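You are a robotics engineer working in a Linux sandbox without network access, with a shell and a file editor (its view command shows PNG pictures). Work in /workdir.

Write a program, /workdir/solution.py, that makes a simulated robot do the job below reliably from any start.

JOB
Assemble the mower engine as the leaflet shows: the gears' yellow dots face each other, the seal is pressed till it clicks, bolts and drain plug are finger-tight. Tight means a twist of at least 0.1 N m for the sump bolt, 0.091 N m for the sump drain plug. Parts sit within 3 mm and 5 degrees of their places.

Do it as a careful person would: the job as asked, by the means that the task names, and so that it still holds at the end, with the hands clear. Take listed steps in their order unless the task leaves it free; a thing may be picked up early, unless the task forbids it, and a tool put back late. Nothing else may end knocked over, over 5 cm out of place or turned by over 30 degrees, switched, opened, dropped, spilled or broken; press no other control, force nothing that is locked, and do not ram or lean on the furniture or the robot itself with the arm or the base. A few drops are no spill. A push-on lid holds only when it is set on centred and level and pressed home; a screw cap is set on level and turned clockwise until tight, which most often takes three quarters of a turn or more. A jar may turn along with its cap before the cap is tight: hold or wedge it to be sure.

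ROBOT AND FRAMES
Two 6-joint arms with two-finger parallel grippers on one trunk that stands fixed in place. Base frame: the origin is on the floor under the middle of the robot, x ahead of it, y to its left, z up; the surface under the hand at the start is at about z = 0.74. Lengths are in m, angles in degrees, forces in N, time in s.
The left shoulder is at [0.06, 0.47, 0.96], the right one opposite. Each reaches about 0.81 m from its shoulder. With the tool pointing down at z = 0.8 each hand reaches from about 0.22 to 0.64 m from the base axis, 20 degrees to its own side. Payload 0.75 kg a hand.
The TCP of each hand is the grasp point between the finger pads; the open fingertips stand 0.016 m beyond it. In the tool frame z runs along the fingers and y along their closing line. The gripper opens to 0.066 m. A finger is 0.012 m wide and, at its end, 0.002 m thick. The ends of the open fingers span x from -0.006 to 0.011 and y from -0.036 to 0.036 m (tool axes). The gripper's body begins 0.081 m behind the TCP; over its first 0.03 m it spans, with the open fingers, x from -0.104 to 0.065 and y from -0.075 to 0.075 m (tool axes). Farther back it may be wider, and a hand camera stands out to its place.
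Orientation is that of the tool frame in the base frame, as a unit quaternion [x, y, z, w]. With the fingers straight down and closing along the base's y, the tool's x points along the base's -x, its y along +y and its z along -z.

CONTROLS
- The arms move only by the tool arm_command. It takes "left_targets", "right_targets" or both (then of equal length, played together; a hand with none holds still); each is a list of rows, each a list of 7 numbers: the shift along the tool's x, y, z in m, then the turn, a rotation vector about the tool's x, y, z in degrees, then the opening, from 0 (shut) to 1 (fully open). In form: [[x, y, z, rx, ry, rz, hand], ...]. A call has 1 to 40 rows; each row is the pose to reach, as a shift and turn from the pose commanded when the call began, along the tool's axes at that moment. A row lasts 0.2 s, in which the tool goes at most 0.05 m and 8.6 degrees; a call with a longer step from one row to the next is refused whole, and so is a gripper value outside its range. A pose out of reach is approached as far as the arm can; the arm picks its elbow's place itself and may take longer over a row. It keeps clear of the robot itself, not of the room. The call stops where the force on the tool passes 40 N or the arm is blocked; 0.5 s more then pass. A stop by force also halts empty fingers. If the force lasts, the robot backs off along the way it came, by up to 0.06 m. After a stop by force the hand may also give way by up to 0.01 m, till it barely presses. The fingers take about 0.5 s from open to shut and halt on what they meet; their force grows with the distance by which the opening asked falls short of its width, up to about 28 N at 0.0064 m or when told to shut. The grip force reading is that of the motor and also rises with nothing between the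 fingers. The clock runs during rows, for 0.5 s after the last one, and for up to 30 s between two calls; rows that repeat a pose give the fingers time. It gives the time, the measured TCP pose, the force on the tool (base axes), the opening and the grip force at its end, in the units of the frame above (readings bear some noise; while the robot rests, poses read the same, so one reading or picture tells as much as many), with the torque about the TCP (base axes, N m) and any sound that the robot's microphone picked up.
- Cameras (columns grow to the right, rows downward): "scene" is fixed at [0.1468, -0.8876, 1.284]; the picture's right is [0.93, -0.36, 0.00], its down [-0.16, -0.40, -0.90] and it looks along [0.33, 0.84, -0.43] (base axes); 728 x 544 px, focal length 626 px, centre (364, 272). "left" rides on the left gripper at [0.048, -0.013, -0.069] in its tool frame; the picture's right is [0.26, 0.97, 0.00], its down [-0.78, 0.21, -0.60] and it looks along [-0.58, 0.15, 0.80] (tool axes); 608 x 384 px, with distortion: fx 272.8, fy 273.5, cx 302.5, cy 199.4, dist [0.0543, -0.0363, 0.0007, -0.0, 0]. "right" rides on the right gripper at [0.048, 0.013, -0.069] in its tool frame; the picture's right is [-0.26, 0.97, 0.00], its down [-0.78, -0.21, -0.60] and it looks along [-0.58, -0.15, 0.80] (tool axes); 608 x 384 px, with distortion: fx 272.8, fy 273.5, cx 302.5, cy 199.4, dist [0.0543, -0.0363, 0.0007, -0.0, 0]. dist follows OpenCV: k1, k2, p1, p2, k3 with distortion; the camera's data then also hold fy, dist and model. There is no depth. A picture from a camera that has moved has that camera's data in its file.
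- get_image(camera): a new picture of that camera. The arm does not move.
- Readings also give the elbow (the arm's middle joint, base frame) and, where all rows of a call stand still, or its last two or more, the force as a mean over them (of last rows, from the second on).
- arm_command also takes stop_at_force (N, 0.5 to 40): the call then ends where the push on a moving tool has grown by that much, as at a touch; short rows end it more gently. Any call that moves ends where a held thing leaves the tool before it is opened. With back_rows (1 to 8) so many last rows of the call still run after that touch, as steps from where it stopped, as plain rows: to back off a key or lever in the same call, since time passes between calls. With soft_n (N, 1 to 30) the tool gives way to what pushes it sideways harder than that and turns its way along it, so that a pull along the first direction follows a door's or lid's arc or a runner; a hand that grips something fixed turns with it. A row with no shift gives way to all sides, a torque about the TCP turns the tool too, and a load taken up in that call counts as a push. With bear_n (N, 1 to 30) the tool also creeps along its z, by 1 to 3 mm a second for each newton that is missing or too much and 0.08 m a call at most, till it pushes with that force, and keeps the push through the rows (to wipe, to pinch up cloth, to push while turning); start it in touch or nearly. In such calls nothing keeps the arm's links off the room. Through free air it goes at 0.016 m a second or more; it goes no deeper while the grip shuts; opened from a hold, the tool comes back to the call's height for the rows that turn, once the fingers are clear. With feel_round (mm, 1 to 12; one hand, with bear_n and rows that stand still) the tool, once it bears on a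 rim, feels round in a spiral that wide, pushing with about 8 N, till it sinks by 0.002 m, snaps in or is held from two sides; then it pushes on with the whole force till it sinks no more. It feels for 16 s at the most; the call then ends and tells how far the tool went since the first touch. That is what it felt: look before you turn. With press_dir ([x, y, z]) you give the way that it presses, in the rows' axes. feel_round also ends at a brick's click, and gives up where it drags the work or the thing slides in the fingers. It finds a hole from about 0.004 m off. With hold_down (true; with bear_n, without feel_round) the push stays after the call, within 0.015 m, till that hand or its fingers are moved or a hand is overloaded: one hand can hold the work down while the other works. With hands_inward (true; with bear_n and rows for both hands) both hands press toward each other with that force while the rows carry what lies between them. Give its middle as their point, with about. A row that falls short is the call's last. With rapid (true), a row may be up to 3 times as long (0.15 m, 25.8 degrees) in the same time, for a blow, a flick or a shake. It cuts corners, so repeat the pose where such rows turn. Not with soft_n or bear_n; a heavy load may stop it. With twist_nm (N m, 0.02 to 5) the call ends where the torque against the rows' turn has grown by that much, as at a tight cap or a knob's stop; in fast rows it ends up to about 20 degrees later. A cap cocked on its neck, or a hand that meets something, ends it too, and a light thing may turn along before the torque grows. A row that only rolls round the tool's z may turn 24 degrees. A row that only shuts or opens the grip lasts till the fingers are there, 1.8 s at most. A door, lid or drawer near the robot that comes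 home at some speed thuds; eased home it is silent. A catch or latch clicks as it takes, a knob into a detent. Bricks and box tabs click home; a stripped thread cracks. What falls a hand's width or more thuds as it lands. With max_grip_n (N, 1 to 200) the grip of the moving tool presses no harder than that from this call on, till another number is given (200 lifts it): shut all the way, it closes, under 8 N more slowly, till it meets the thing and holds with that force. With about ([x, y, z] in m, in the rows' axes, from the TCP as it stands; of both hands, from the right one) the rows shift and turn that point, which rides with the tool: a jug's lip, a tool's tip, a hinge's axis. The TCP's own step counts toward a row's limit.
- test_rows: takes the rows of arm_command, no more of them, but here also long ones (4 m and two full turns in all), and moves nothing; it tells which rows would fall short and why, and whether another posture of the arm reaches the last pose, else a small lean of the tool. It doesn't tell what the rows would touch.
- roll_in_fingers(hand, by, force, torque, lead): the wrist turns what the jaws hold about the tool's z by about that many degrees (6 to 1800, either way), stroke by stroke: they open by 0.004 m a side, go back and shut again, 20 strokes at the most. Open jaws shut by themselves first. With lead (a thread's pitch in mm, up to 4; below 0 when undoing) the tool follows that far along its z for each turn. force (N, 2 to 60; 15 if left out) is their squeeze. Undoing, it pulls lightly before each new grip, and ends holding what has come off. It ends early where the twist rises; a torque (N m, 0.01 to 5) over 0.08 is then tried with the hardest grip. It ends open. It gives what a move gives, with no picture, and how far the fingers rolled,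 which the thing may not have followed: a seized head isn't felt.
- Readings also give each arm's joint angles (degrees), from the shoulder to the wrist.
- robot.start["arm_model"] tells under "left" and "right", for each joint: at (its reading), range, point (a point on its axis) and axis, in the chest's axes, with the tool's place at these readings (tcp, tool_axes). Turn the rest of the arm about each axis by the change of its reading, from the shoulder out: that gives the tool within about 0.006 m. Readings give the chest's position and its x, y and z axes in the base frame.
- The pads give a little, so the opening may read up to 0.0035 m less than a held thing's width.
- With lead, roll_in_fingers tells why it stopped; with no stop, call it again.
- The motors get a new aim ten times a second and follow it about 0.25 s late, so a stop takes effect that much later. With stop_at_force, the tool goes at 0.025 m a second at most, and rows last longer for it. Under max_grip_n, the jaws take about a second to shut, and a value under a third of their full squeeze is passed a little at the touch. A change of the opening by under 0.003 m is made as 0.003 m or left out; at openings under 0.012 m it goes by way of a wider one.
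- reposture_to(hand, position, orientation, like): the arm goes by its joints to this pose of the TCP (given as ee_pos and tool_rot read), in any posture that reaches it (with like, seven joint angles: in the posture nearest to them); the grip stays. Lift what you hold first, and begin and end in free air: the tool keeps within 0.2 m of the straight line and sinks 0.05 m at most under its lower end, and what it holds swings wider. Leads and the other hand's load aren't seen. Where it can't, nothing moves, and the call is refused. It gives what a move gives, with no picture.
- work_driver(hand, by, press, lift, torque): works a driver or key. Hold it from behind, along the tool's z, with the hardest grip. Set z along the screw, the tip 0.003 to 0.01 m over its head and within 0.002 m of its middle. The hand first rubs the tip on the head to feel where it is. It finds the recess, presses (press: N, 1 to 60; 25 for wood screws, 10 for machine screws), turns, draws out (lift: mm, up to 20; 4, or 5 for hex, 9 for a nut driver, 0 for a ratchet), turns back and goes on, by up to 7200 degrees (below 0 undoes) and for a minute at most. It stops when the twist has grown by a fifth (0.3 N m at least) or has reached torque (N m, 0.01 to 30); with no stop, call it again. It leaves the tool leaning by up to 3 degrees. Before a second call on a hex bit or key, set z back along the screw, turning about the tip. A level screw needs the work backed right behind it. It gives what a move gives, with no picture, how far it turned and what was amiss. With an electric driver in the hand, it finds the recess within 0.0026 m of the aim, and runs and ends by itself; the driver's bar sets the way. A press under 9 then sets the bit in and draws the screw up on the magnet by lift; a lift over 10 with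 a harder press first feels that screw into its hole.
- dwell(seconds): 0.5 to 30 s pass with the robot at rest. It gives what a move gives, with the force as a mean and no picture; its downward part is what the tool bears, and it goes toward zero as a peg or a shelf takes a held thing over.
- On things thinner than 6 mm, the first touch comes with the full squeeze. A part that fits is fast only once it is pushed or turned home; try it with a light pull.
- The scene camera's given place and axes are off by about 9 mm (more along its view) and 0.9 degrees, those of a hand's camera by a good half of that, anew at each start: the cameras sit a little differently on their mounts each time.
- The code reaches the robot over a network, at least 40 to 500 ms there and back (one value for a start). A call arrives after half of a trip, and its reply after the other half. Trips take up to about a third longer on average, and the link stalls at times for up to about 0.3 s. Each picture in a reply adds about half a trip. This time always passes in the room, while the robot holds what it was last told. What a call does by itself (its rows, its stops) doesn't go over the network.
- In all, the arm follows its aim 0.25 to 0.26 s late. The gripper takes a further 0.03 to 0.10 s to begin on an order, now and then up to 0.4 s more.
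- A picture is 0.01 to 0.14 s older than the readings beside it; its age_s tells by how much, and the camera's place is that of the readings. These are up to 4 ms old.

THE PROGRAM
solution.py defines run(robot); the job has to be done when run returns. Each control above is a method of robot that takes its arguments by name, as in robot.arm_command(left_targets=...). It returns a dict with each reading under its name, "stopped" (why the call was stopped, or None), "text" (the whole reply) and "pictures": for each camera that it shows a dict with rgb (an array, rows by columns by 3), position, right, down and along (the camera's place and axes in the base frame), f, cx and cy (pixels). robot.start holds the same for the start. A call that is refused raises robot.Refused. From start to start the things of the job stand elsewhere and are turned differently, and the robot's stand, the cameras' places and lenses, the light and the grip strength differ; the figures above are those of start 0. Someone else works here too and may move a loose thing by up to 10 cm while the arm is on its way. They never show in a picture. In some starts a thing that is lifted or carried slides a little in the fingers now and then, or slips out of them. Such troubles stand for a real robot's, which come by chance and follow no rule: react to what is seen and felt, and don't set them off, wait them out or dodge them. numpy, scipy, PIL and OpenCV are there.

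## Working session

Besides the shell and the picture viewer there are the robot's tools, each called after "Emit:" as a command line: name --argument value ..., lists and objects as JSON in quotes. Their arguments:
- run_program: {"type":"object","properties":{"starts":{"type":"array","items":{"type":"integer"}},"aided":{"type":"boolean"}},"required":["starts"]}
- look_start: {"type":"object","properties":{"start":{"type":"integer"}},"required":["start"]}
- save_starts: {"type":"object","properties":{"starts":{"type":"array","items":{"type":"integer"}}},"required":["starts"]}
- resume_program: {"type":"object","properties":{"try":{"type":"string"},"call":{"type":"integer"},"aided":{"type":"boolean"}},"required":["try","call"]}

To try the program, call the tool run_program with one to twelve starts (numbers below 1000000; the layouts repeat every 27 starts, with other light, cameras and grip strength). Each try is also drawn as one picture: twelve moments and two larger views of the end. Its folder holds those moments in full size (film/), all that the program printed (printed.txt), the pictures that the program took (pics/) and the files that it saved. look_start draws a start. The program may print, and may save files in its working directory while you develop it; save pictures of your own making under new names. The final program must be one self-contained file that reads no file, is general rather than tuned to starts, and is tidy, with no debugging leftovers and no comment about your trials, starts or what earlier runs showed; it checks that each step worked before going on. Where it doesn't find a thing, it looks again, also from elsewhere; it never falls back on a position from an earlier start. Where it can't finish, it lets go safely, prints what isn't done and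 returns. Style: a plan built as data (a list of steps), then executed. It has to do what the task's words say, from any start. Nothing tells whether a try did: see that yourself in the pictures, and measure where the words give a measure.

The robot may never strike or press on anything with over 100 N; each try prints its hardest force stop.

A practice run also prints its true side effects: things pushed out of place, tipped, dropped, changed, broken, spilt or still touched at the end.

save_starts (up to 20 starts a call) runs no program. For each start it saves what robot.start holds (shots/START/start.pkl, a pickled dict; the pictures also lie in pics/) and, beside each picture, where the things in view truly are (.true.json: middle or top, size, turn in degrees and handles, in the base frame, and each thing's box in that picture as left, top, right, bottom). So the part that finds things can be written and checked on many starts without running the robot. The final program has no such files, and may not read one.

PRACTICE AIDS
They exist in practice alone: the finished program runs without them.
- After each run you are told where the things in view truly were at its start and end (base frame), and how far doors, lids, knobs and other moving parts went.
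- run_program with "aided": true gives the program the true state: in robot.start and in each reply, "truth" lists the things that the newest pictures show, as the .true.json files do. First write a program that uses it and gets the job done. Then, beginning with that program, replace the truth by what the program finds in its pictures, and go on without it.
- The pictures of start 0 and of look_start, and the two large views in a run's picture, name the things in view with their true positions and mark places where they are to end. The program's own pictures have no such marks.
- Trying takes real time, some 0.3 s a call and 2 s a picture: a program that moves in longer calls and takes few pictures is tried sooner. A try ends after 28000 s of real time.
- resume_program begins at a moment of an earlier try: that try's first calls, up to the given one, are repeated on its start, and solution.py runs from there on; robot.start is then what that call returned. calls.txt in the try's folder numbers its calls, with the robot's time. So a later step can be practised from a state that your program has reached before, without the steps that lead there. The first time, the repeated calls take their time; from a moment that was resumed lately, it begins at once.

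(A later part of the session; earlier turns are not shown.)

```bash
cd /workdir; cat runs/035_start4/log.txt | cut -c1-150
```

```text
 314     0 ===== 10 bolt
 314     0 pick bolt right 5.63 H(39.7,0,0) 43.57
 315   407 LEFT JOINTS ALLOW A TURN ABOUT THE TOOL'S Z OF [160.0, -180.0]
 316   412 RIGHT JOINTS ALLOW A TURN ABOUT THE TOOL'S Z OF [140.0, -210.0]
 317   412 recognise bolt [-0.7 -0.3 -0.2 0.1 0.1 -0.3] 1.23 #1
 318   414 RIGHT JOINTS ALLOW A TURN ABOUT THE TOOL'S Z OF [140.0, -200.0]
 319   415 RIGHT JOINTS ALLOW A TURN ABOUT THE TOOL'S Z OF [140.0, -200.0]
 320   415 RIGHT JOINTS ALLOW A TURN ABOUT THE TOOL'S Z OF [140.0, -200.0]
 321   417 RIGHT JOINTS ALLOW A TURN ABOUT THE TOOL'S Z OF [150.0, -200.0]
 321   417 at grip [0.6 0.3 -0.4 -0.1 0.0 -0.4] 0.95
 322   417 recognise bolt [0.2 0.0 -0.2 0.1 0.3 -0.2] 1.26 #2
 323   418 RIGHT JOINTS ALLOW A TURN ABOUT THE TOOL'S Z OF [150.0, -200.0]
 323   418 shut 11.70 33.30 [-0.4 0.0 0.7 -11.5 -0.2 -13.8]
 324   420 RIGHT JOINTS ALLOW A TURN ABOUT THE TOOL'S Z OF [140.0, -210.0]
 325   420 measure bolt [0.0 -0.4 0.2 0.5 0.3 0.2] 1.32 11.70 #3
 326   428 RIGHT JOINTS ALLOW A TURN ABOUT THE TOOL'S Z OF [50.0, -290.0]
 327   428 slid? 1.03 1.05 [-0.2 -0.3 1.4 0.4 0.8 0.2]
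 327   428 measure bolt [-0.0 -0.1 0.4 0.3 0.1 0.1] 1.03 11.70 #4
 328   430 RIGHT JOINTS ALLOW A TURN ABOUT THE TOOL'S Z OF [50.0, -290.0]
 329   431 RIGHT JOINTS ALLOW A TURN ABOUT THE TOOL'S Z OF [50.0, -290.0]
 330   431 RIGHT JOINTS ALLOW A TURN ABOUT THE TOOL'S Z OF [50.0, -290.0]
 331   432 RIGHT JOINTS ALLOW A TURN ABOUT THE TOOL'S Z OF [50.0, -290.0]
 332   433 RIGHT JOINTS ALLOW A TURN ABOUT THE TOOL'S Z OF [50.0, -290.0]
 333   434 RIGHT JOINTS ALLOW A TURN ABOUT THE TOOL'S Z OF [50.0, -290.0]
 334   435 RIGHT JOINTS ALLOW A TURN ABOUT THE TOOL'S Z OF [50.0, -290.0]
 335   435 over mouth [-0.6 -0.2 2.3 0.3 -0.8 -0.1] 1.82 #5
 336   437 RIGHT JOINTS ALLOW A TURN ABOUT THE TOOL'S Z OF [50.0, -290.0]
 336   437 entered -8.14 [0.8 0.8 -0.0 0.1 -0.1 0.3] [-0.4 -2.4 0.6]
 337   438 RIGHT JOINTS ALLOW A TURN ABOUT THE TOOL'S Z OF [50.0, -290.0]
 338   438 seated -2.13 [0.7 -0.4 0.0 0.1 -0.1 0.0] [-0.8 -1.2 3.6] #6
 339   440 RIGHT JOINTS ALLOW A TURN ABOUT THE TOOL'S Z OF [50.0, -290.0]
 340   441 RIGHT JOINTS ALLOW A TURN ABOUT THE TOOL'S Z OF [50.0, -290.0]
 341   443 RIGHT JOINTS ALLOW A TURN ABOUT THE TOOL'S Z OF [50.0, -290.0]
 342   443 gauge bolt [0.0 -0.1 6.4 0.0 0.0 -1.1] 1.12 #7
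 342   443 stand left 0.09 0.00
 343   449 RIGHT JOINTS ALLOW A TURN ABOUT THE TOOL'S Z OF [180.0, -160.0]
 344   454 LEFT JOINTS ALLOW A TURN ABOUT THE TOOL'S Z OF [170.0, -170.0]
 345   454 gauge bolt [0.5 -0.2 5.7 0.1 0.0 17.9] 0.95 #8
 346   458 LEFT JOINTS ALLOW A TURN ABOUT THE TOOL'S Z OF [230.0, -110.0]
 347   460 LEFT JOINTS ALLOW A TURN ABOUT THE TOOL'S Z OF [230.0, -110.0]
 348   462 LEFT JOINTS ALLOW A TURN ABOUT THE TOOL'S Z OF [110.0, -230.0]
 348   462 stroke 0 -119.18 15.60 [-1.4 -0.2 1.1] [-2.7 4.9 1.2]
 349   465 LEFT JOINTS ALLOW A TURN ABOUT THE TOOL'S Z OF [230.0, -110.0]
 350   466 LEFT JOINTS ALLOW A TURN ABOUT THE TOOL'S Z OF [230.0, -110.0]
 351   468 LEFT JOINTS ALLOW A TURN ABOUT THE TOOL'S Z OF [110.0, -230.0]
 352   471 LEFT JOINTS ALLOW A TURN ABOUT THE TOOL'S Z OF [230.0, -110.0]
 353   474 LEFT JOINTS ALLOW A TURN ABOUT THE TOOL'S Z OF [110.0, -230.0]
 354   476 LEFT JOINTS ALLOW A TURN ABOUT THE TOOL'S Z OF [230.0, -110.0]
 355   477 LEFT JOINTS ALLOW A TURN ABOUT THE TOOL'S Z OF [230.0, -110.0]
 356   480 LEFT JOINTS ALLOW A TURN ABOUT THE TOOL'S Z OF [110.0, -230.0]
 357   482 LEFT JOINTS ALLOW A TURN ABOUT THE TOOL'S Z OF [230.0, -110.0]
 358   483 LEFT JOINTS ALLOW A TURN ABOUT THE TOOL'S Z OF [230.0, -110.0]
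 359   486 LEFT JOINTS ALLOW A TURN ABOUT THE TOOL'S Z OF [110.0, -230.0]
 360   488 LEFT JOINTS ALLOW A TURN ABOUT THE TOOL'S Z OF [230.0, -110.0]
 361   491 LEFT JOINTS ALLOW A TURN ABOUT THE TOOL'S Z OF [110.0, -230.0]
 362   494 LEFT JOINTS ALLOW A TURN ABOUT THE TOOL'S Z OF [230.0, -110.0]
 363   496 LEFT JOINTS ALLOW A TURN ABOUT THE TOOL'S Z OF [110.0, -230.0]
 363   496 stroke 6 -119.26 11.70 [-1.2 0.0 -0.3] [0.6 -2.3 3.0]
 364   499 LEFT JOINTS ALLOW A TURN ABOUT THE TOOL'S Z OF [230.0, -110.0]
 365   500 LEFT JOINTS ALLOW A TURN ABOUT THE TOOL'S Z OF [230.0, -110.0]
 366   502 LEFT JOINTS ALLOW A TURN ABOUT THE TOOL'S Z OF [110.0, -230.0]
 367   505 LEFT JOINTS ALLOW A TURN ABOUT THE TOOL'S Z OF [230.0, -110.0]
 368   506 LEFT JOINTS ALLOW A TURN ABOUT THE TOOL'S Z OF [230.0, -110.0]
 369   508 LEFT JOINTS ALLOW A TURN ABOUT THE TOOL'S Z OF [110.0, -230.0]
 370   511 LEFT JOINTS ALLOW A TURN ABOUT THE TOOL'S Z OF [230.0, -110.0]
 371   512 LEFT JOINTS ALLOW A TURN ABOUT THE TOOL'S Z OF [230.0, -110.0]
 372   512 LEFT JOINTS ALLOW A TURN ABOUT THE TOOL'S Z OF [230.0, -110.0]
 373   513 LEFT JOINTS ALLOW A TURN ABOUT THE TOOL'S Z OF [230.0, -110.0]
 374   516 LEFT JOINTS ALLOW A TURN ABOUT THE TOOL'S Z OF [110.0, -230.0]
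 375   518 LEFT JOINTS ALLOW A TURN ABOUT THE TOOL'S Z OF [230.0, -110.0]
 376   519 LEFT JOINTS ALLOW A TURN ABOUT THE TOOL'S Z OF [230.0, -110.0]
 377   520 LEFT JOINTS ALLOW A TURN ABOUT THE TOOL'S Z OF [230.0, -110.0]
 378   521 LEFT JOINTS ALLOW A TURN ABOUT THE TOOL'S Z OF [230.0, -110.0]
 379   523 LEFT JOINTS ALLOW A TURN ABOUT THE TOOL'S Z OF [110.0, -230.0]
 380   526 LEFT JOINTS ALLOW A TURN ABOUT THE TOOL'S Z OF [230.0, -110.0]
 381   529 LEFT JOINTS ALLOW A TURN ABOUT THE TOOL'S Z OF [110.0, -230.0]
 382   531 LEFT JOINTS ALLOW A TURN ABOUT THE TOOL'S Z OF [230.0, -110.0]
 383   532 LEFT JOINTS ALLOW A TURN ABOUT THE TOOL'S Z OF [230.0, -110.0]
 384   533 LEFT JOINTS ALLOW A TURN ABOUT THE TOOL'S Z OF [230.0, -110.0]
 385   536 LEFT JOINTS ALLOW A TURN ABOUT THE TOOL'S Z OF [110.0, -230.0]
 385   536 stroke 12 -119.01 11.70 [-1.8 -0.7 -0.6] [1.1 -0.7 1.3]
 386   538 LEFT JOINTS ALLOW A TURN ABOUT THE TOOL'S Z OF [230.0, -110.0]
 387   539 LEFT JOINTS ALLOW A TURN ABOUT THE TOOL'S Z OF [230.0, -110.0]
 388   540 LEFT JOINTS ALLOW A TURN ABOUT THE TOOL'S Z OF [230.0, -110.0]
 389   543 LEFT JOINTS ALLOW A TURN ABOUT THE TOOL'S Z OF [110.0, -230.0]
 390   545 LEFT JOINTS ALLOW A TURN ABOUT THE TOOL'S Z OF [230.0, -110.0]
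 391   546 LEFT JOINTS ALLOW A TURN ABOUT THE TOOL'S Z OF [230.0, -110.0]
 392   549 LEFT JOINTS ALLOW A TURN ABOUT THE TOOL'S Z OF [110.0, -230.0]
 393   551 LEFT JOINTS ALLOW A TURN ABOUT THE TOOL'S Z OF [230.0, -110.0]
 394   552 LEFT JOINTS ALLOW A TURN ABOUT THE TOOL'S Z OF [230.0, -110.0]
 395   553 LEFT JOINTS ALLOW A TURN ABOUT THE TOOL'S Z OF [230.0, -110.0]
 396   554 LEFT JOINTS ALLOW A TURN ABOUT THE TOOL'S Z OF [230.0, -110.0]
 397   556 LEFT JOINTS ALLOW A TURN ABOUT THE TOOL'S Z OF [110.0, -230.0]
 398   559 LEFT JOINTS ALLOW A TURN ABOUT THE TOOL'S Z OF [230.0, -110.0]
 399   560 LEFT JOINTS ALLOW A TURN ABOUT THE TOOL'S Z OF [230.0, -110.0]
 400   560 LEFT JOINTS ALLOW A TURN ABOUT THE TOOL'S Z OF [230.0, -110.0]
 401   563 LEFT JOINTS ALLOW A TURN ABOUT THE TOOL'S Z OF [110.0, -230.0]
 402   566 LEFT JOINTS ALLOW A TURN ABOUT THE TOOL'S Z OF [230.0, -110.0]
 403   568 STOPPED stopped in row 9 (left hand): the torque grew by the amount asked; the commanded pose is now the measured one
 403   568 LEFT JOINTS ALLOW A TURN ABOUT THE TOOL'S Z OF [120.0, -230.0]
 403   568 STOPPED IN ROW 9 (LEFT HAND) the torque grew by the amount asked; the commanded pose is now the measured one
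 403   568 stroke 17 -113.82 12.00 [-1.2 -1.0 0.7] [2.2 -4.2 1.3]
 404   570 LEFT JOINTS ALLOW A TURN ABOUT THE TOOL'S Z OF [120.0, -230.0]
 406   579 LEFT JOINTS ALLOW A TURN ABOUT THE TOOL'S Z OF [190.0, -150.0]
 407   586 LEFT JOINTS ALLOW A TURN ABOUT THE TOOL'S Z OF [230.0, -110.0]
 408   586 LEFT JOINTS ALLOW A TURN ABOUT THE TOOL'S Z OF [230.0, -110.0]
 409   587 LEFT JOINTS ALLOW A TURN ABOUT THE TOOL'S Z OF [230.0, -110.0]
 410   589 STOPPED stopped in row 4 (left hand): the torque grew by the amount asked; the commanded pose is now the measured one
 410   589 LEFT JOINTS ALLOW A TURN ABOUT THE TOOL'S Z OF [230.0, -110.0]
 410   589 STOPPED IN ROW 4 (LEFT HAND) the torque grew by the amount asked; the commanded pose is now the measured one
 410   589 stroke 18 -0.53 11.70 [2.2 -0.2 -1.4] [-0.3 0.9 2.2]
 411   591 LEFT JOINTS ALLOW A TURN ABOUT THE TOOL'S Z OF [230.0, -110.0]
 413   596 LEFT JOINTS ALLOW A TURN ABOUT THE TOOL'S Z OF [170.0, -170.0]
 414   596 gauge bolt [0.1 0.5 -0.0 0.0 0.1 9.1] 0.95 #9
 414   596 ===== 11 bolt
 414   596 pick bolt right 5.74 H(39.7,0,0) 42.65
 415   605 LEFT JOINTS ALLOW A TURN ABOUT THE TOOL'S Z OF [160.0, -180.0]
 416   609 RIGHT JOINTS ALLOW A TURN ABOUT THE TOOL'S Z OF [50.0, -300.0]
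 417   609 recognise bolt [0.1 0.3 0.0 -0.0 0.1 0.2] 1.14 #10
 418   611 RIGHT JOINTS ALLOW A TURN ABOUT THE TOOL'S Z OF [50.0, -300.0]
 419   612 RIGHT JOINTS ALLOW A TURN ABOUT THE TOOL'S Z OF [50.0, -300.0]
 420   612 RIGHT JOINTS ALLOW A TURN ABOUT THE TOOL'S Z OF [50.0, -300.0]
 421   614 RIGHT JOINTS ALLOW A TURN ABOUT THE TOOL'S Z OF [40.0, -300.0]
 422   615 RIGHT JOINTS ALLOW A TURN ABOUT THE TOOL'S Z OF [50.0, -300.0]
 423   615 RIGHT JOINTS ALLOW A TURN ABOUT THE TOOL'S Z OF [50.0, -300.0]
 424   616 RIGHT JOINTS ALLOW A TURN ABOUT THE TOOL'S Z OF [50.0, -300.0]
 424   616 at grip [0.2 0.7 -0.3 -0.8 -0.8 0.0] 1.01
 425   616 recognise bolt [-0.3 -0.0 -0.1 0.5 -0.7 -0.2] 1.28 #11
 426   618 RIGHT JOINTS ALLOW A TURN ABOUT THE TOOL'S Z OF [50.0, -300.0]
 426   618 shut 13.50 33.00 [-0.3 -0.0 -0.3 15.6 -1.0 -18.2]
 427   619 RIGHT JOINTS ALLOW A TURN ABOUT THE TOOL'S Z OF [50.0, -290.0]
 428   619 measure bolt [-0.4 0.0 0.0 -0.1 0.4 0.1] 1.03 13.50 #12
 429   628 RIGHT JOINTS ALLOW A TURN ABOUT THE TOOL'S Z OF [230.0, -110.0]
 430   628 slid? 0.87 0.75 [5.1 -0.4 5.3 0.0 7.3 -0.0]
 430   628 measure bolt [0.3 0.0 0.2 -0.2 0.5 0.2] 0.87 13.50 #13
 431   629 RIGHT JOINTS ALLOW A TURN ABOUT THE TOOL'S Z OF [230.0, -110.0]
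 432   630 RIGHT JOINTS ALLOW A TURN ABOUT THE TOOL'S Z OF [230.0, -110.0]
 433   631 RIGHT JOINTS ALLOW A TURN ABOUT THE TOOL'S Z OF [230.0, -110.0]
 434   632 RIGHT JOINTS ALLOW A TURN ABOUT THE TOOL'S Z OF [230.0, -110.0]
 435   632 over mouth [0.3 0.3 -0.0 -0.4 0.3 0.3] 0.58 #14
 436   634 RIGHT JOINTS ALLOW A TURN ABOUT THE TOOL'S Z OF [230.0, -110.0]
 436   634 entered -7.76 [0.6 0.3 -0.0 -0.1 0.0 0.1] [1.2 2.3 1.9]
 437   635 RIGHT JOINTS ALLOW A TURN ABOUT THE TOOL'S Z OF [230.0, -110.0]
 438   635 seated -1.04 [1.2 -0.3 -0.0 -0.1 -0.0 0.1] [-1.1 -0.6 3.9] #15
 439   637 RIGHT JOINTS ALLOW A TURN ABOUT THE TOOL'S Z OF [230.0, -110.0]
 440   638 RIGHT JOINTS ALLOW A TURN ABOUT THE TOOL'S Z OF [230.0, -110.0]
 441   640 RIGHT JOINTS ALLOW A TURN ABOUT THE TOOL'S Z OF [230.0, -110.0]
 442   640 gauge bolt [0.2 -0.3 5.3 -0.2 0.2 29.9] 1.17 #16
 442   640 stand right 0.09 0.00
 443   645 RIGHT JOINTS ALLOW A TURN ABOUT THE TOOL'S Z OF [170.0, -170.0]
 444   645 gauge bolt [0.6 0.2 6.0 -0.2 0.1 29.9] 1.21 #17
 445   650 RIGHT JOINTS ALLOW A TURN ABOUT THE TOOL'S Z OF [230.0, -110.0]
 446   651 RIGHT JOINTS ALLOW A TURN ABOUT THE TOOL'S Z OF [230.0, -110.0]
 447   654 RIGHT JOINTS ALLOW A TURN ABOUT THE TOOL'S Z OF [110.0, -230.0]
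 447   654 stroke 0 119.41 11.70 [0.8 -0.5 0.2] [-3.5 -1.8 3.2]
 448   656 RIGHT JOINTS ALLOW A TURN ABOUT THE TOOL'S Z OF [230.0, -110.0]
 449   657 RIGHT JOINTS ALLOW A TURN ABOUT THE TOOL'S Z OF [230.0, -110.0]
 450   658 RIGHT JOINTS ALLOW A TURN ABOUT THE TOOL'S Z OF [230.0, -110.0]
 451   659 RIGHT JOINTS ALLOW A TURN ABOUT THE TOOL'S Z OF [230.0, -110.0]
 452   662 RIGHT JOINTS ALLOW A TURN ABOUT THE TOOL'S Z OF [110.0, -230.0]
 453   664 RIGHT JOINTS ALLOW A TURN ABOUT THE TOOL'S Z OF [230.0, -110.0]
 454   665 RIGHT JOINTS ALLOW A TURN ABOUT THE TOOL'S Z OF [230.0, -110.0]
 455   668 RIGHT JOINTS ALLOW A TURN ABOUT THE TOOL'S Z OF [110.0, -230.0]
 456   670 RIGHT JOINTS ALLOW A TURN ABOUT THE TOOL'S Z OF [230.0, -110.0]
 457   673 RIGHT JOINTS ALLOW A TURN ABOUT THE TOOL'S Z OF [110.0, -230.0]
 458   676 RIGHT JOINTS ALLOW A TURN ABOUT THE TOOL'S Z OF [230.0, -110.0]
 459   676 RIGHT JOINTS ALLOW A TURN ABOUT THE TOOL'S Z OF [230.0, -110.0]
 460   679 RIGHT JOINTS ALLOW A TURN ABOUT THE TOOL'S Z OF [110.0, -230.0]
 461   682 RIGHT JOINTS ALLOW A TURN ABOUT THE TOOL'S Z OF [230.0, -110.0]
 462   683 RIGHT JOINTS ALLOW A TURN ABOUT THE TOOL'S Z OF [230.0, -110.0]
 463   684 RIGHT JOINTS ALLOW A TURN ABOUT THE TOOL'S Z OF [230.0, -110.0]
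 464   684 RIGHT JOINTS ALLOW A TURN ABOUT THE TOOL'S Z OF [230.0, -110.0]
 465   687 RIGHT JOINTS ALLOW A TURN ABOUT THE TOOL'S Z OF [110.0, -230.0]
 466   689 RIGHT JOINTS ALLOW A TURN ABOUT THE TOOL'S Z OF [230.0, -110.0]
 467   690 RIGHT JOINTS ALLOW A TURN ABOUT THE TOOL'S Z OF [230.0, -110.0]
 468   691 RIGHT JOINTS ALLOW A TURN ABOUT THE TOOL'S Z OF [230.0, -110.0]
 469   694 RIGHT JOINTS ALLOW A TURN ABOUT THE TOOL'S Z OF [110.0, -230.0]
 469   694 stroke 6 119.71 11.70 [0.9 -0.4 -0.4] [-3.2 -1.6 -3.5]
 470   696 RIGHT JOINTS ALLOW A TURN ABOUT THE TOOL'S Z OF [230.0, -110.0]
 471   697 RIGHT JOINTS ALLOW A TURN ABOUT THE TOOL'S Z OF [230.0, -110.0]
 472   698 RIGHT JOINTS ALLOW A TURN ABOUT THE TOOL'S Z OF [230.0, -110.0]
 473   700 RIGHT JOINTS ALLOW A TURN ABOUT THE TOOL'S Z OF [110.0, -230.0]
 474   703 RIGHT JOINTS ALLOW A TURN ABOUT THE TOOL'S Z OF [230.0, -110.0]
 475   704 RIGHT JOINTS ALLOW A TURN ABOUT THE TOOL'S Z OF [230.0, -110.0]
 476   704 RIGHT JOINTS ALLOW A TURN ABOUT THE TOOL'S Z OF [230.0, -110.0]
 477   707 RIGHT JOINTS ALLOW A TURN ABOUT THE TOOL'S Z OF [110.0, -230.0]
 478   709 RIGHT JOINTS ALLOW A TURN ABOUT THE TOOL'S Z OF [230.0, -110.0]
 479   710 RIGHT JOINTS ALLOW A TURN ABOUT THE TOOL'S Z OF [230.0, -110.0]
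 480   711 RIGHT JOINTS ALLOW A TURN ABOUT THE TOOL'S Z OF [230.0, -110.0]
 481   712 RIGHT JOINTS ALLOW A TURN ABOUT THE TOOL'S Z OF [230.0, -110.0]
 482   714 RIGHT JOINTS ALLOW A TURN ABOUT THE TOOL'S Z OF [110.0, -230.0]
 483   717 RIGHT JOINTS ALLOW A TURN ABOUT THE TOOL'S Z OF [230.0, -110.0]
 484   718 RIGHT JOINTS ALLOW A TURN ABOUT THE TOOL'S Z OF [230.0, -110.0]
 485   720 RIGHT JOINTS ALLOW A TURN ABOUT THE TOOL'S Z OF [110.0, -230.0]
 486   722 RIGHT JOINTS ALLOW A TURN ABOUT THE TOOL'S Z OF [230.0, -110.0]
 487   723 RIGHT JOINTS ALLOW A TURN ABOUT THE TOOL'S Z OF [230.0, -110.0]
 488   726 RIGHT JOINTS ALLOW A TURN ABOUT THE TOOL'S Z OF [110.0, -230.0]
 489   728 RIGHT JOINTS ALLOW A TURN ABOUT THE TOOL'S Z OF [230.0, -110.0]
 490   729 RIGHT JOINTS ALLOW A TURN ABOUT THE TOOL'S Z OF [230.0, -110.0]
 491   732 RIGHT JOINTS ALLOW A TURN ABOUT THE TOOL'S Z OF [110.0, -230.0]
 491   732 stroke 12 119.50 11.70 [0.9 -0.6 -0.2] [-3.1 -0.7 0.3]
 492   735 RIGHT JOINTS ALLOW A TURN ABOUT THE TOOL'S Z OF [230.0, -110.0]
 493   736 RIGHT JOINTS ALLOW A TURN ABOUT THE TOOL'S Z OF [230.0, -110.0]
 494   738 RIGHT JOINTS ALLOW A TURN ABOUT THE TOOL'S Z OF [110.0, -230.0]
 495   741 RIGHT JOINTS ALLOW A TURN ABOUT THE TOOL'S Z OF [230.0, -110.0]
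 496   742 RIGHT JOINTS ALLOW A TURN ABOUT THE TOOL'S Z OF [230.0, -110.0]
 497   744 RIGHT JOINTS ALLOW A TURN ABOUT THE TOOL'S Z OF [110.0, -230.0]
 498   747 RIGHT JOINTS ALLOW A TURN ABOUT THE TOOL'S Z OF [230.0, -110.0]
< truncated lines 209-573 >
...A TURN ABOUT THE TOOL'S Z OF [180.0, -160.0]
 815  1268 entered 0.02 [-0.1 -1.0 0.0 0.2 0.0 -0.0] [-3.8 -6.8 13.9]
 816  1269 RIGHT JOINTS ALLOW A TURN ABOUT THE TOOL'S Z OF [180.0, -160.0]
 817  1269 measure plug [1.1 -0.1 0.0 0.1 0.9 0.0] 0.93 16.90 #54
 818  1270 RIGHT JOINTS ALLOW A TURN ABOUT THE TOOL'S Z OF [180.0, -160.0]
 819  1271 RIGHT JOINTS ALLOW A TURN ABOUT THE TOOL'S Z OF [180.0, -160.0]
 820  1271 RIGHT JOINTS ALLOW A TURN ABOUT THE TOOL'S Z OF [180.0, -170.0]
 821  1272 RIGHT JOINTS ALLOW A TURN ABOUT THE TOOL'S Z OF [180.0, -170.0]
 822  1273 RIGHT JOINTS ALLOW A TURN ABOUT THE TOOL'S Z OF [180.0, -170.0]
 823  1274 RIGHT JOINTS ALLOW A TURN ABOUT THE TOOL'S Z OF [180.0, -170.0]
 824  1274 over mouth [0.7 -0.4 2.9 1.2 -0.1 -0.1] 2.68 #55
 825  1275 RIGHT JOINTS ALLOW A TURN ABOUT THE TOOL'S Z OF [180.0, -160.0]
 825  1275 entered -0.23 [0.5 -0.5 -0.0 0.1 0.3 -0.3] [-1.9 -3.8 10.7]
 826  1276 RIGHT JOINTS ALLOW A TURN ABOUT THE TOOL'S Z OF [180.0, -160.0]
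 827  1276 measure plug [-0.8 0.2 -0.3 0.3 -0.6 0.8] 1.11 14.80 #56
 828  1277 RIGHT JOINTS ALLOW A TURN ABOUT THE TOOL'S Z OF [180.0, -160.0]
 829  1278 RIGHT JOINTS ALLOW A TURN ABOUT THE TOOL'S Z OF [180.0, -160.0]
 830  1279 RIGHT JOINTS ALLOW A TURN ABOUT THE TOOL'S Z OF [180.0, -160.0]
 831  1280 RIGHT JOINTS ALLOW A TURN ABOUT THE TOOL'S Z OF [180.0, -160.0]
 832  1280 RIGHT JOINTS ALLOW A TURN ABOUT THE TOOL'S Z OF [180.0, -160.0]
 833  1281 RIGHT JOINTS ALLOW A TURN ABOUT THE TOOL'S Z OF [180.0, -160.0]
 834  1281 over mouth [1.6 -0.1 1.8 -0.0 0.3 -0.2] 3.26 #57
 835  1283 RIGHT JOINTS ALLOW A TURN ABOUT THE TOOL'S Z OF [180.0, -160.0]
 835  1283 entered 0.77 [0.9 -0.2 -0.0 -0.3 0.1 -0.0] [-7.2 -9.9 14.2]
 836  1284 RIGHT JOINTS ALLOW A TURN ABOUT THE TOOL'S Z OF [180.0, -160.0]
 837  1284 measure plug [0.2 -0.0 -0.2 -0.0 0.5 -0.1] 1.14 14.80 #58
 838  1285 RIGHT JOINTS ALLOW A TURN ABOUT THE TOOL'S Z OF [180.0, -160.0]
 839  1286 RIGHT JOINTS ALLOW A TURN ABOUT THE TOOL'S Z OF [180.0, -160.0]
 840  1286 RIGHT JOINTS ALLOW A TURN ABOUT THE TOOL'S Z OF [180.0, -160.0]
 841  1287 RIGHT JOINTS ALLOW A TURN ABOUT THE TOOL'S Z OF [180.0, -160.0]
 842  1288 RIGHT JOINTS ALLOW A TURN ABOUT THE TOOL'S Z OF [180.0, -160.0]
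 843  1289 RIGHT JOINTS ALLOW A TURN ABOUT THE TOOL'S Z OF [180.0, -160.0]
 844  1289 over mouth [1.5 0.8 2.0 0.7 0.1 0.1] 4.15 #59
 845  1290 RIGHT JOINTS ALLOW A TURN ABOUT THE TOOL'S Z OF [180.0, -160.0]
 845  1290 entered 0.51 [1.2 0.7 0.0 0.3 -0.2 0.0] [-7.0 -9.7 15.8]
 846  1291 RIGHT JOINTS ALLOW A TURN ABOUT THE TOOL'S Z OF [180.0, -160.0]
 847  1291 measure plug [0.3 -0.0 -0.2 0.1 0.4 0.2] 1.11 14.80 #60
 848  1292 RIGHT JOINTS ALLOW A TURN ABOUT THE TOOL'S Z OF [180.0, -160.0]
 849  1293 RIGHT JOINTS ALLOW A TURN ABOUT THE TOOL'S Z OF [180.0, -160.0]
 850  1294 RIGHT JOINTS ALLOW A TURN ABOUT THE TOOL'S Z OF [180.0, -160.0]
 851  1295 RIGHT JOINTS ALLOW A TURN ABOUT THE TOOL'S Z OF [180.0, -160.0]
 852  1296 RIGHT JOINTS ALLOW A TURN ABOUT THE TOOL'S Z OF [180.0, -160.0]
 853  1296 RIGHT JOINTS ALLOW A TURN ABOUT THE TOOL'S Z OF [180.0, -160.0]
 854  1296 over mouth [0.1 0.1 2.0 0.7 -0.4 0.0] 1.83 #61
 855  1298 RIGHT JOINTS ALLOW A TURN ABOUT THE TOOL'S Z OF [180.0, -160.0]
 855  1298 entered 0.21 [-0.5 -0.2 -0.0 0.0 0.1 0.2] [-4.5 -6.0 17.4]
 856  1299 RIGHT JOINTS ALLOW A TURN ABOUT THE TOOL'S Z OF [180.0, -160.0]
 857  1299 measure plug [0.4 0.0 -0.4 -0.0 1.1 0.1] 1.10 14.80 #62
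 858  1300 RIGHT JOINTS ALLOW A TURN ABOUT THE TOOL'S Z OF [180.0, -160.0]
 859  1301 RIGHT JOINTS ALLOW A TURN ABOUT THE TOOL'S Z OF [180.0, -160.0]
 860  1302 RIGHT JOINTS ALLOW A TURN ABOUT THE TOOL'S Z OF [180.0, -160.0]
 861  1302 RIGHT JOINTS ALLOW A TURN ABOUT THE TOOL'S Z OF [180.0, -160.0]
 862  1303 RIGHT JOINTS ALLOW A TURN ABOUT THE TOOL'S Z OF [180.0, -160.0]
 863  1304 RIGHT JOINTS ALLOW A TURN ABOUT THE TOOL'S Z OF [180.0, -160.0]
 864  1304 over mouth [2.0 -0.5 1.8 0.7 -0.5 -0.2] 4.81 #63
 865  1306 RIGHT JOINTS ALLOW A TURN ABOUT THE TOOL'S Z OF [180.0, -160.0]
 865  1306 entered 0.58 [1.3 -0.4 0.0 0.1 -0.3 -0.2] [-5.0 -7.2 18.3]
 866  1306 RIGHT JOINTS ALLOW A TURN ABOUT THE TOOL'S Z OF [180.0, -160.0]
 867  1306 measure plug [0.3 0.0 -0.2 -0.2 0.6 -0.3] 1.10 14.80 #64
 868  1308 RIGHT JOINTS ALLOW A TURN ABOUT THE TOOL'S Z OF [180.0, -160.0]
 869  1308 RIGHT JOINTS ALLOW A TURN ABOUT THE TOOL'S Z OF [180.0, -160.0]
 870  1309 RIGHT JOINTS ALLOW A TURN ABOUT THE TOOL'S Z OF [180.0, -160.0]
 871  1310 RIGHT JOINTS ALLOW A TURN ABOUT THE TOOL'S Z OF [180.0, -160.0]
 872  1311 RIGHT JOINTS ALLOW A TURN ABOUT THE TOOL'S Z OF [180.0, -160.0]
 873  1312 RIGHT JOINTS ALLOW A TURN ABOUT THE TOOL'S Z OF [180.0, -160.0]
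 874  1312 over mouth [0.6 1.1 2.1 0.6 -0.4 -0.0] 3.58 #65
 875  1313 RIGHT JOINTS ALLOW A TURN ABOUT THE TOOL'S Z OF [180.0, -160.0]
 875  1313 entered 0.16 [0.2 1.0 0.0 0.4 -0.2 0.0] [-7.1 -11.0 16.4]
 876  1314 RIGHT JOINTS ALLOW A TURN ABOUT THE TOOL'S Z OF [180.0, -160.0]
 877  1314 measure plug [0.4 0.0 -0.4 0.0 0.3 0.1] 1.13 14.80 #66
 878  1315 RIGHT JOINTS ALLOW A TURN ABOUT THE TOOL'S Z OF [180.0, -160.0]
 879  1316 RIGHT JOINTS ALLOW A TURN ABOUT THE TOOL'S Z OF [180.0, -160.0]
 880  1317 RIGHT JOINTS ALLOW A TURN ABOUT THE TOOL'S Z OF [180.0, -160.0]
 881  1317 RIGHT JOINTS ALLOW A TURN ABOUT THE TOOL'S Z OF [180.0, -160.0]
 882  1318 RIGHT JOINTS ALLOW A TURN ABOUT THE TOOL'S Z OF [180.0, -160.0]
 883  1319 RIGHT JOINTS ALLOW A TURN ABOUT THE TOOL'S Z OF [180.0, -160.0]
 884  1319 over mouth [0.8 -1.0 1.8 0.7 0.0 -0.1] 2.41 #67
 885  1320 RIGHT JOINTS ALLOW A TURN ABOUT THE TOOL'S Z OF [180.0, -160.0]
 885  1320 entered 0.63 [0.1 -1.0 -0.0 -0.1 -0.0 -0.2] [-4.6 -5.7 16.1]
 885  1320 TROUBLE the plug does not go in
 886  1323 STOPPED stopped in row 6 (right hand): the held thing left the tool; the commanded pose is now the measured one
 886  1323 RIGHT JOINTS ALLOW A TURN ABOUT THE TOOL'S Z OF [180.0, -160.0]
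 886  1323 STOPPED IN ROW 6 (RIGHT HAND) the held thing left the tool; the commanded pose is now the measured one
 886  1323 TROUBLE the right arm was stopped on its way
 888  1328 RIGHT JOINTS ALLOW A TURN ABOUT THE TOOL'S Z OF [180.0, -160.0]
 889  1334 LEFT JOINTS ALLOW A TURN ABOUT THE TOOL'S Z OF [310.0, -40.0]
 891  1337 LEFT JOINTS ALLOW A TURN ABOUT THE TOOL'S Z OF [320.0, -20.0]
 893  1342 LEFT JOINTS ALLOW A TURN ABOUT THE TOOL'S Z OF [250.0, -90.0]
 895  1346 LEFT JOINTS ALLOW A TURN ABOUT THE TOOL'S Z OF [310.0, -30.0]
 897  1349 LEFT JOINTS ALLOW A TURN ABOUT THE TOOL'S Z OF [240.0, -100.0]
 899  1353 LEFT JOINTS ALLOW A TURN ABOUT THE TOOL'S Z OF [210.0, -130.0]
 901  1357 LEFT JOINTS ALLOW A TURN ABOUT THE TOOL'S Z OF [150.0, -190.0]
 903  1360 LEFT JOINTS ALLOW A TURN ABOUT THE TOOL'S Z OF [90.0, -250.0]
 905  1363 LEFT JOINTS ALLOW A TURN ABOUT THE TOOL'S Z OF [60.0, -280.0]
 907  1366 LEFT JOINTS ALLOW A TURN ABOUT THE TOOL'S Z OF [70.0, -280.0]
 909  1370 LEFT JOINTS ALLOW A TURN ABOUT THE TOOL'S Z OF [150.0, -190.0]
 911  1374 LEFT JOINTS ALLOW A TURN ABOUT THE TOOL'S Z OF [130.0, -210.0]
 913  1378 LEFT JOINTS ALLOW A TURN ABOUT THE TOOL'S Z OF [40.0, -310.0]
 915  1381 LEFT JOINTS ALLOW A TURN ABOUT THE TOOL'S Z OF [60.0, -290.0]
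 917  1383 LEFT JOINTS ALLOW A TURN ABOUT THE TOOL'S Z OF [60.0, -280.0]
 919  1386 LEFT JOINTS ALLOW A TURN ABOUT THE TOOL'S Z OF [60.0, -280.0]
 921  1388 LEFT JOINTS ALLOW A TURN ABOUT THE TOOL'S Z OF [80.0, -260.0]
 923  1394 LEFT JOINTS ALLOW A TURN ABOUT THE TOOL'S Z OF [160.0, -180.0]
 924  1400 RIGHT JOINTS ALLOW A TURN ABOUT THE TOOL'S Z OF [40.0, -310.0]
 926  1403 RIGHT JOINTS ALLOW A TURN ABOUT THE TOOL'S Z OF [20.0, -320.0]
 928  1408 RIGHT JOINTS ALLOW A TURN ABOUT THE TOOL'S Z OF [90.0, -250.0]
 930  1412 RIGHT JOINTS ALLOW A TURN ABOUT THE TOOL'S Z OF [30.0, -310.0]
 932  1415 RIGHT JOINTS ALLOW A TURN ABOUT THE TOOL'S Z OF [100.0, -240.0]
 934  1419 RIGHT JOINTS ALLOW A TURN ABOUT THE TOOL'S Z OF [130.0, -210.0]
 936  1422 RIGHT JOINTS ALLOW A TURN ABOUT THE TOOL'S Z OF [190.0, -150.0]
 938  1426 RIGHT JOINTS ALLOW A TURN ABOUT THE TOOL'S Z OF [250.0, -90.0]
 940  1429 RIGHT JOINTS ALLOW A TURN ABOUT THE TOOL'S Z OF [280.0, -60.0]
 942  1432 RIGHT JOINTS ALLOW A TURN ABOUT THE TOOL'S Z OF [280.0, -60.0]
 944  1436 RIGHT JOINTS ALLOW A TURN ABOUT THE TOOL'S Z OF [190.0, -150.0]
 946  1439 RIGHT JOINTS ALLOW A TURN ABOUT THE TOOL'S Z OF [210.0, -130.0]
 948  1444 RIGHT JOINTS ALLOW A TURN ABOUT THE TOOL'S Z OF [310.0, -40.0]
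 950  1446 RIGHT JOINTS ALLOW A TURN ABOUT THE TOOL'S Z OF [290.0, -60.0]
 952  1448 RIGHT JOINTS ALLOW A TURN ABOUT THE TOOL'S Z OF [280.0, -60.0]
 954  1451 RIGHT JOINTS ALLOW A TURN ABOUT THE TOOL'S Z OF [280.0, -60.0]
 956  1453 RIGHT JOINTS ALLOW A TURN ABOUT THE TOOL'S Z OF [260.0, -80.0]
 958  1460 RIGHT JOINTS ALLOW A TURN ABOUT THE TOOL'S Z OF [180.0, -160.0]
 958  1460 stock plug [0.5 -0.2 0.8] 0.12
 958  1460 found (plug [377.5 -256.4 752.9] 4.05 1.16)
 958  1460 pick plug left inf H(11.2,0,0) 141.45
 958  1460 TROUBLE no hand can bring the plug to its place
 959  1470 LEFT JOINTS ALLOW A TURN ABOUT THE TOOL'S Z OF [280.0, -60.0]
 961  1473 LEFT JOINTS ALLOW A TURN ABOUT THE TOOL'S Z OF [300.0, -50.0]
 963  1478 LEFT JOINTS ALLOW A TURN ABOUT THE TOOL'S Z OF [230.0, -110.0]
 965  1482 LEFT JOINTS ALLOW A TURN ABOUT THE TOOL'S Z OF [290.0, -60.0]
 967  1485 LEFT JOINTS ALLOW A TURN ABOUT THE TOOL'S Z OF [220.0, -120.0]
 969  1489 LEFT JOINTS ALLOW A TURN ABOUT THE TOOL'S Z OF [190.0, -150.0]
 971  1492 LEFT JOINTS ALLOW A TURN ABOUT THE TOOL'S Z OF [120.0, -220.0]
 973  1496 LEFT JOINTS ALLOW A TURN ABOUT THE TOOL'S Z OF [60.0, -280.0]
 975  1499 LEFT JOINTS ALLOW A TURN ABOUT THE TOOL'S Z OF [40.0, -310.0]
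 977  1502 LEFT JOINTS ALLOW A TURN ABOUT THE TOOL'S Z OF [40.0, -300.0]
 979  1506 LEFT JOINTS ALLOW A TURN ABOUT THE TOOL'S Z OF [130.0, -220.0]
 981  1509 LEFT JOINTS ALLOW A TURN ABOUT THE TOOL'S Z OF [100.0, -240.0]
 983  1514 LEFT JOINTS ALLOW A TURN ABOUT THE TOOL'S Z OF [10.0, -330.0]
 985  1516 LEFT JOINTS ALLOW A TURN ABOUT THE TOOL'S Z OF [30.0, -310.0]
 987  1518 LEFT JOINTS ALLOW A TURN ABOUT THE TOOL'S Z OF [30.0, -310.0]
 989  1521 LEFT JOINTS ALLOW A TURN ABOUT THE TOOL'S Z OF [40.0, -300.0]
 991  1523 LEFT JOINTS ALLOW A TURN ABOUT THE TOOL'S Z OF [60.0, -290.0]
 993  1530 LEFT JOINTS ALLOW A TURN ABOUT THE TOOL'S Z OF [160.0, -180.0]
 994  1536 RIGHT JOINTS ALLOW A TURN ABOUT THE TOOL'S Z OF [60.0, -280.0]
 996  1539 RIGHT JOINTS ALLOW A TURN ABOUT THE TOOL'S Z OF [50.0, -300.0]
 998  1544 RIGHT JOINTS ALLOW A TURN ABOUT THE TOOL'S Z OF [110.0, -230.0]
1000  1548 RIGHT JOINTS ALLOW A TURN ABOUT THE TOOL'S Z OF [60.0, -290.0]
1002  1551 RIGHT JOINTS ALLOW A TURN ABOUT THE TOOL'S Z OF [130.0, -220.0]
1004  1555 RIGHT JOINTS ALLOW A TURN ABOUT THE TOOL'S Z OF [150.0, -190.0]
1006  1558 RIGHT JOINTS ALLOW A TURN ABOUT THE TOOL'S Z OF [220.0, -120.0]
1008  1562 RIGHT JOINTS ALLOW A TURN ABOUT THE TOOL'S Z OF [280.0, -60.0]
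1010  1565 RIGHT JOINTS ALLOW A TURN ABOUT THE TOOL'S Z OF [310.0, -40.0]
1012  1568 RIGHT JOINTS ALLOW A TURN ABOUT THE TOOL'S Z OF [300.0, -40.0]
1014  1572 RIGHT JOINTS ALLOW A TURN ABOUT THE TOOL'S Z OF [220.0, -130.0]
1016  1575 RIGHT JOINTS ALLOW A TURN ABOUT THE TOOL'S Z OF [240.0, -100.0]
1018  1580 RIGHT JOINTS ALLOW A TURN ABOUT THE TOOL'S Z OF [330.0, -10.0]
1020  1582 RIGHT JOINTS ALLOW A TURN ABOUT THE TOOL'S Z OF [310.0, -30.0]
1022  1584 RIGHT JOINTS ALLOW A TURN ABOUT THE TOOL'S Z OF [310.0, -30.0]
1024  1587 RIGHT JOINTS ALLOW A TURN ABOUT THE TOOL'S Z OF [300.0, -40.0]
1026  1589 RIGHT JOINTS ALLOW A TURN ABOUT THE TOOL'S Z OF [290.0, -60.0]
1028  1596 RIGHT JOINTS ALLOW A TURN ABOUT THE TOOL'S Z OF [180.0, -160.0]
1028  1596 found
1028  1596 pick plug left inf H(11.2,0,0) 138.92
1028  1596 TROUBLE no hand can bring the plug to its place
1029  1603 LEFT JOINTS ALLOW A TURN ABOUT THE TOOL'S Z OF [320.0, -20.0]
1031  1607 LEFT JOINTS ALLOW A TURN ABOUT THE TOOL'S Z OF [330.0, -10.0]
1033  1611 LEFT JOINTS ALLOW A TURN ABOUT THE TOOL'S Z OF [270.0, -80.0]
1035  1615 LEFT JOINTS ALLOW A TURN ABOUT THE TOOL'S Z OF [320.0, -20.0]
1037  1618 LEFT JOINTS ALLOW A TURN ABOUT THE TOOL'S Z OF [250.0, -90.0]
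1039  1622 LEFT JOINTS ALLOW A TURN ABOUT THE TOOL'S Z OF [230.0, -120.0]
1041  1626 LEFT JOINTS ALLOW A TURN ABOUT THE TOOL'S Z OF [160.0, -180.0]
1043  1630 LEFT JOINTS ALLOW A TURN ABOUT THE TOOL'S Z OF [100.0, -240.0]
1045  1632 LEFT JOINTS ALLOW A TURN ABOUT THE TOOL'S Z OF [70.0, -270.0]
1047  1635 LEFT JOINTS ALLOW A TURN ABOUT THE TOOL'S Z OF [80.0, -270.0]
1049  1639 LEFT JOINTS ALLOW A TURN ABOUT THE TOOL'S Z OF [160.0, -180.0]
1051  1643 LEFT JOINTS ALLOW A TURN ABOUT THE TOOL'S Z OF [140.0, -200.0]
1053  1647 LEFT JOINTS ALLOW A TURN ABOUT THE TOOL'S Z OF [50.0, -290.0]
1055  1650 LEFT JOINTS ALLOW A TURN ABOUT THE TOOL'S Z OF [70.0, -280.0]
1057  1652 LEFT JOINTS ALLOW A TURN ABOUT THE TOOL'S Z OF [70.0, -270.0]
1059  1655 LEFT JOINTS ALLOW A TURN ABOUT THE TOOL'S Z OF [80.0, -270.0]
1061  1657 LEFT JOINTS ALLOW A TURN ABOUT THE TOOL'S Z OF [90.0, -250.0]
1063  1663 LEFT JOINTS ALLOW A TURN ABOUT THE TOOL'S Z OF [160.0, -180.0]
1064  1670 RIGHT JOINTS ALLOW A TURN ABOUT THE TOOL'S Z OF [20.0, -320.0]
1066  1673 RIGHT JOINTS ALLOW A TURN ABOUT THE TOOL'S Z OF [10.0, -330.0]
1068  1678 RIGHT JOINTS ALLOW A TURN ABOUT THE TOOL'S Z OF [80.0, -270.0]
1070  1682 RIGHT JOINTS ALLOW A TURN ABOUT THE TOOL'S Z OF [20.0, -320.0]
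1072  1685 RIGHT JOINTS ALLOW A TURN ABOUT THE TOOL'S Z OF [90.0, -250.0]
1074  1689 RIGHT JOINTS ALLOW A TURN ABOUT THE TOOL'S Z OF [120.0, -230.0]
1076  1692 RIGHT JOINTS ALLOW A TURN ABOUT THE TOOL'S Z OF [180.0, -160.0]
1078  1696 RIGHT JOINTS ALLOW A TURN ABOUT THE TOOL'S Z OF [240.0, -100.0]
1080  1699 RIGHT JOINTS ALLOW A TURN ABOUT THE TOOL'S Z OF [270.0, -70.0]
1082  1702 RIGHT JOINTS ALLOW A TURN ABOUT THE TOOL'S Z OF [270.0, -80.0]
1084  1706 RIGHT JOINTS ALLOW A TURN ABOUT THE TOOL'S Z OF [180.0, -160.0]
1086  1710 RIGHT JOINTS ALLOW A TURN ABOUT THE TOOL'S Z OF [200.0, -140.0]
1088  1714 RIGHT JOINTS ALLOW A TURN ABOUT THE TOOL'S Z OF [290.0, -50.0]
1090  1717 RIGHT JOINTS ALLOW A TURN ABOUT THE TOOL'S Z OF [280.0, -70.0]
1092  1719 RIGHT JOINTS ALLOW A TURN ABOUT THE TOOL'S Z OF [270.0, -70.0]
1094  1722 RIGHT JOINTS ALLOW A TURN ABOUT THE TOOL'S Z OF [270.0, -80.0]
1096  1724 RIGHT JOINTS ALLOW A TURN ABOUT THE TOOL'S Z OF [250.0, -90.0]
1098  1730 RIGHT JOINTS ALLOW A TURN ABOUT THE TOOL'S Z OF [180.0, -160.0]
1098  1730 found
1098  1730 pick plug left inf H(11.2,0,0) 140.96
1098  1730 TROUBLE no hand can bring the plug to its place
1098  1730 FAIL Traceback (most recent call last):
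  File "/workdir/dev/lib.py", line 112, in drive
    try: S.carry_out(i,PLAN[i])
         ~~~~~~~~~~~^^^^^^^^^^^
  File "/workdir/dev/src/j_shop.py", line 419, in carry_out
    raise Trouble('the %s could not be fitted' % step.kind)
lib.Trouble: the plug could not be fitted
```

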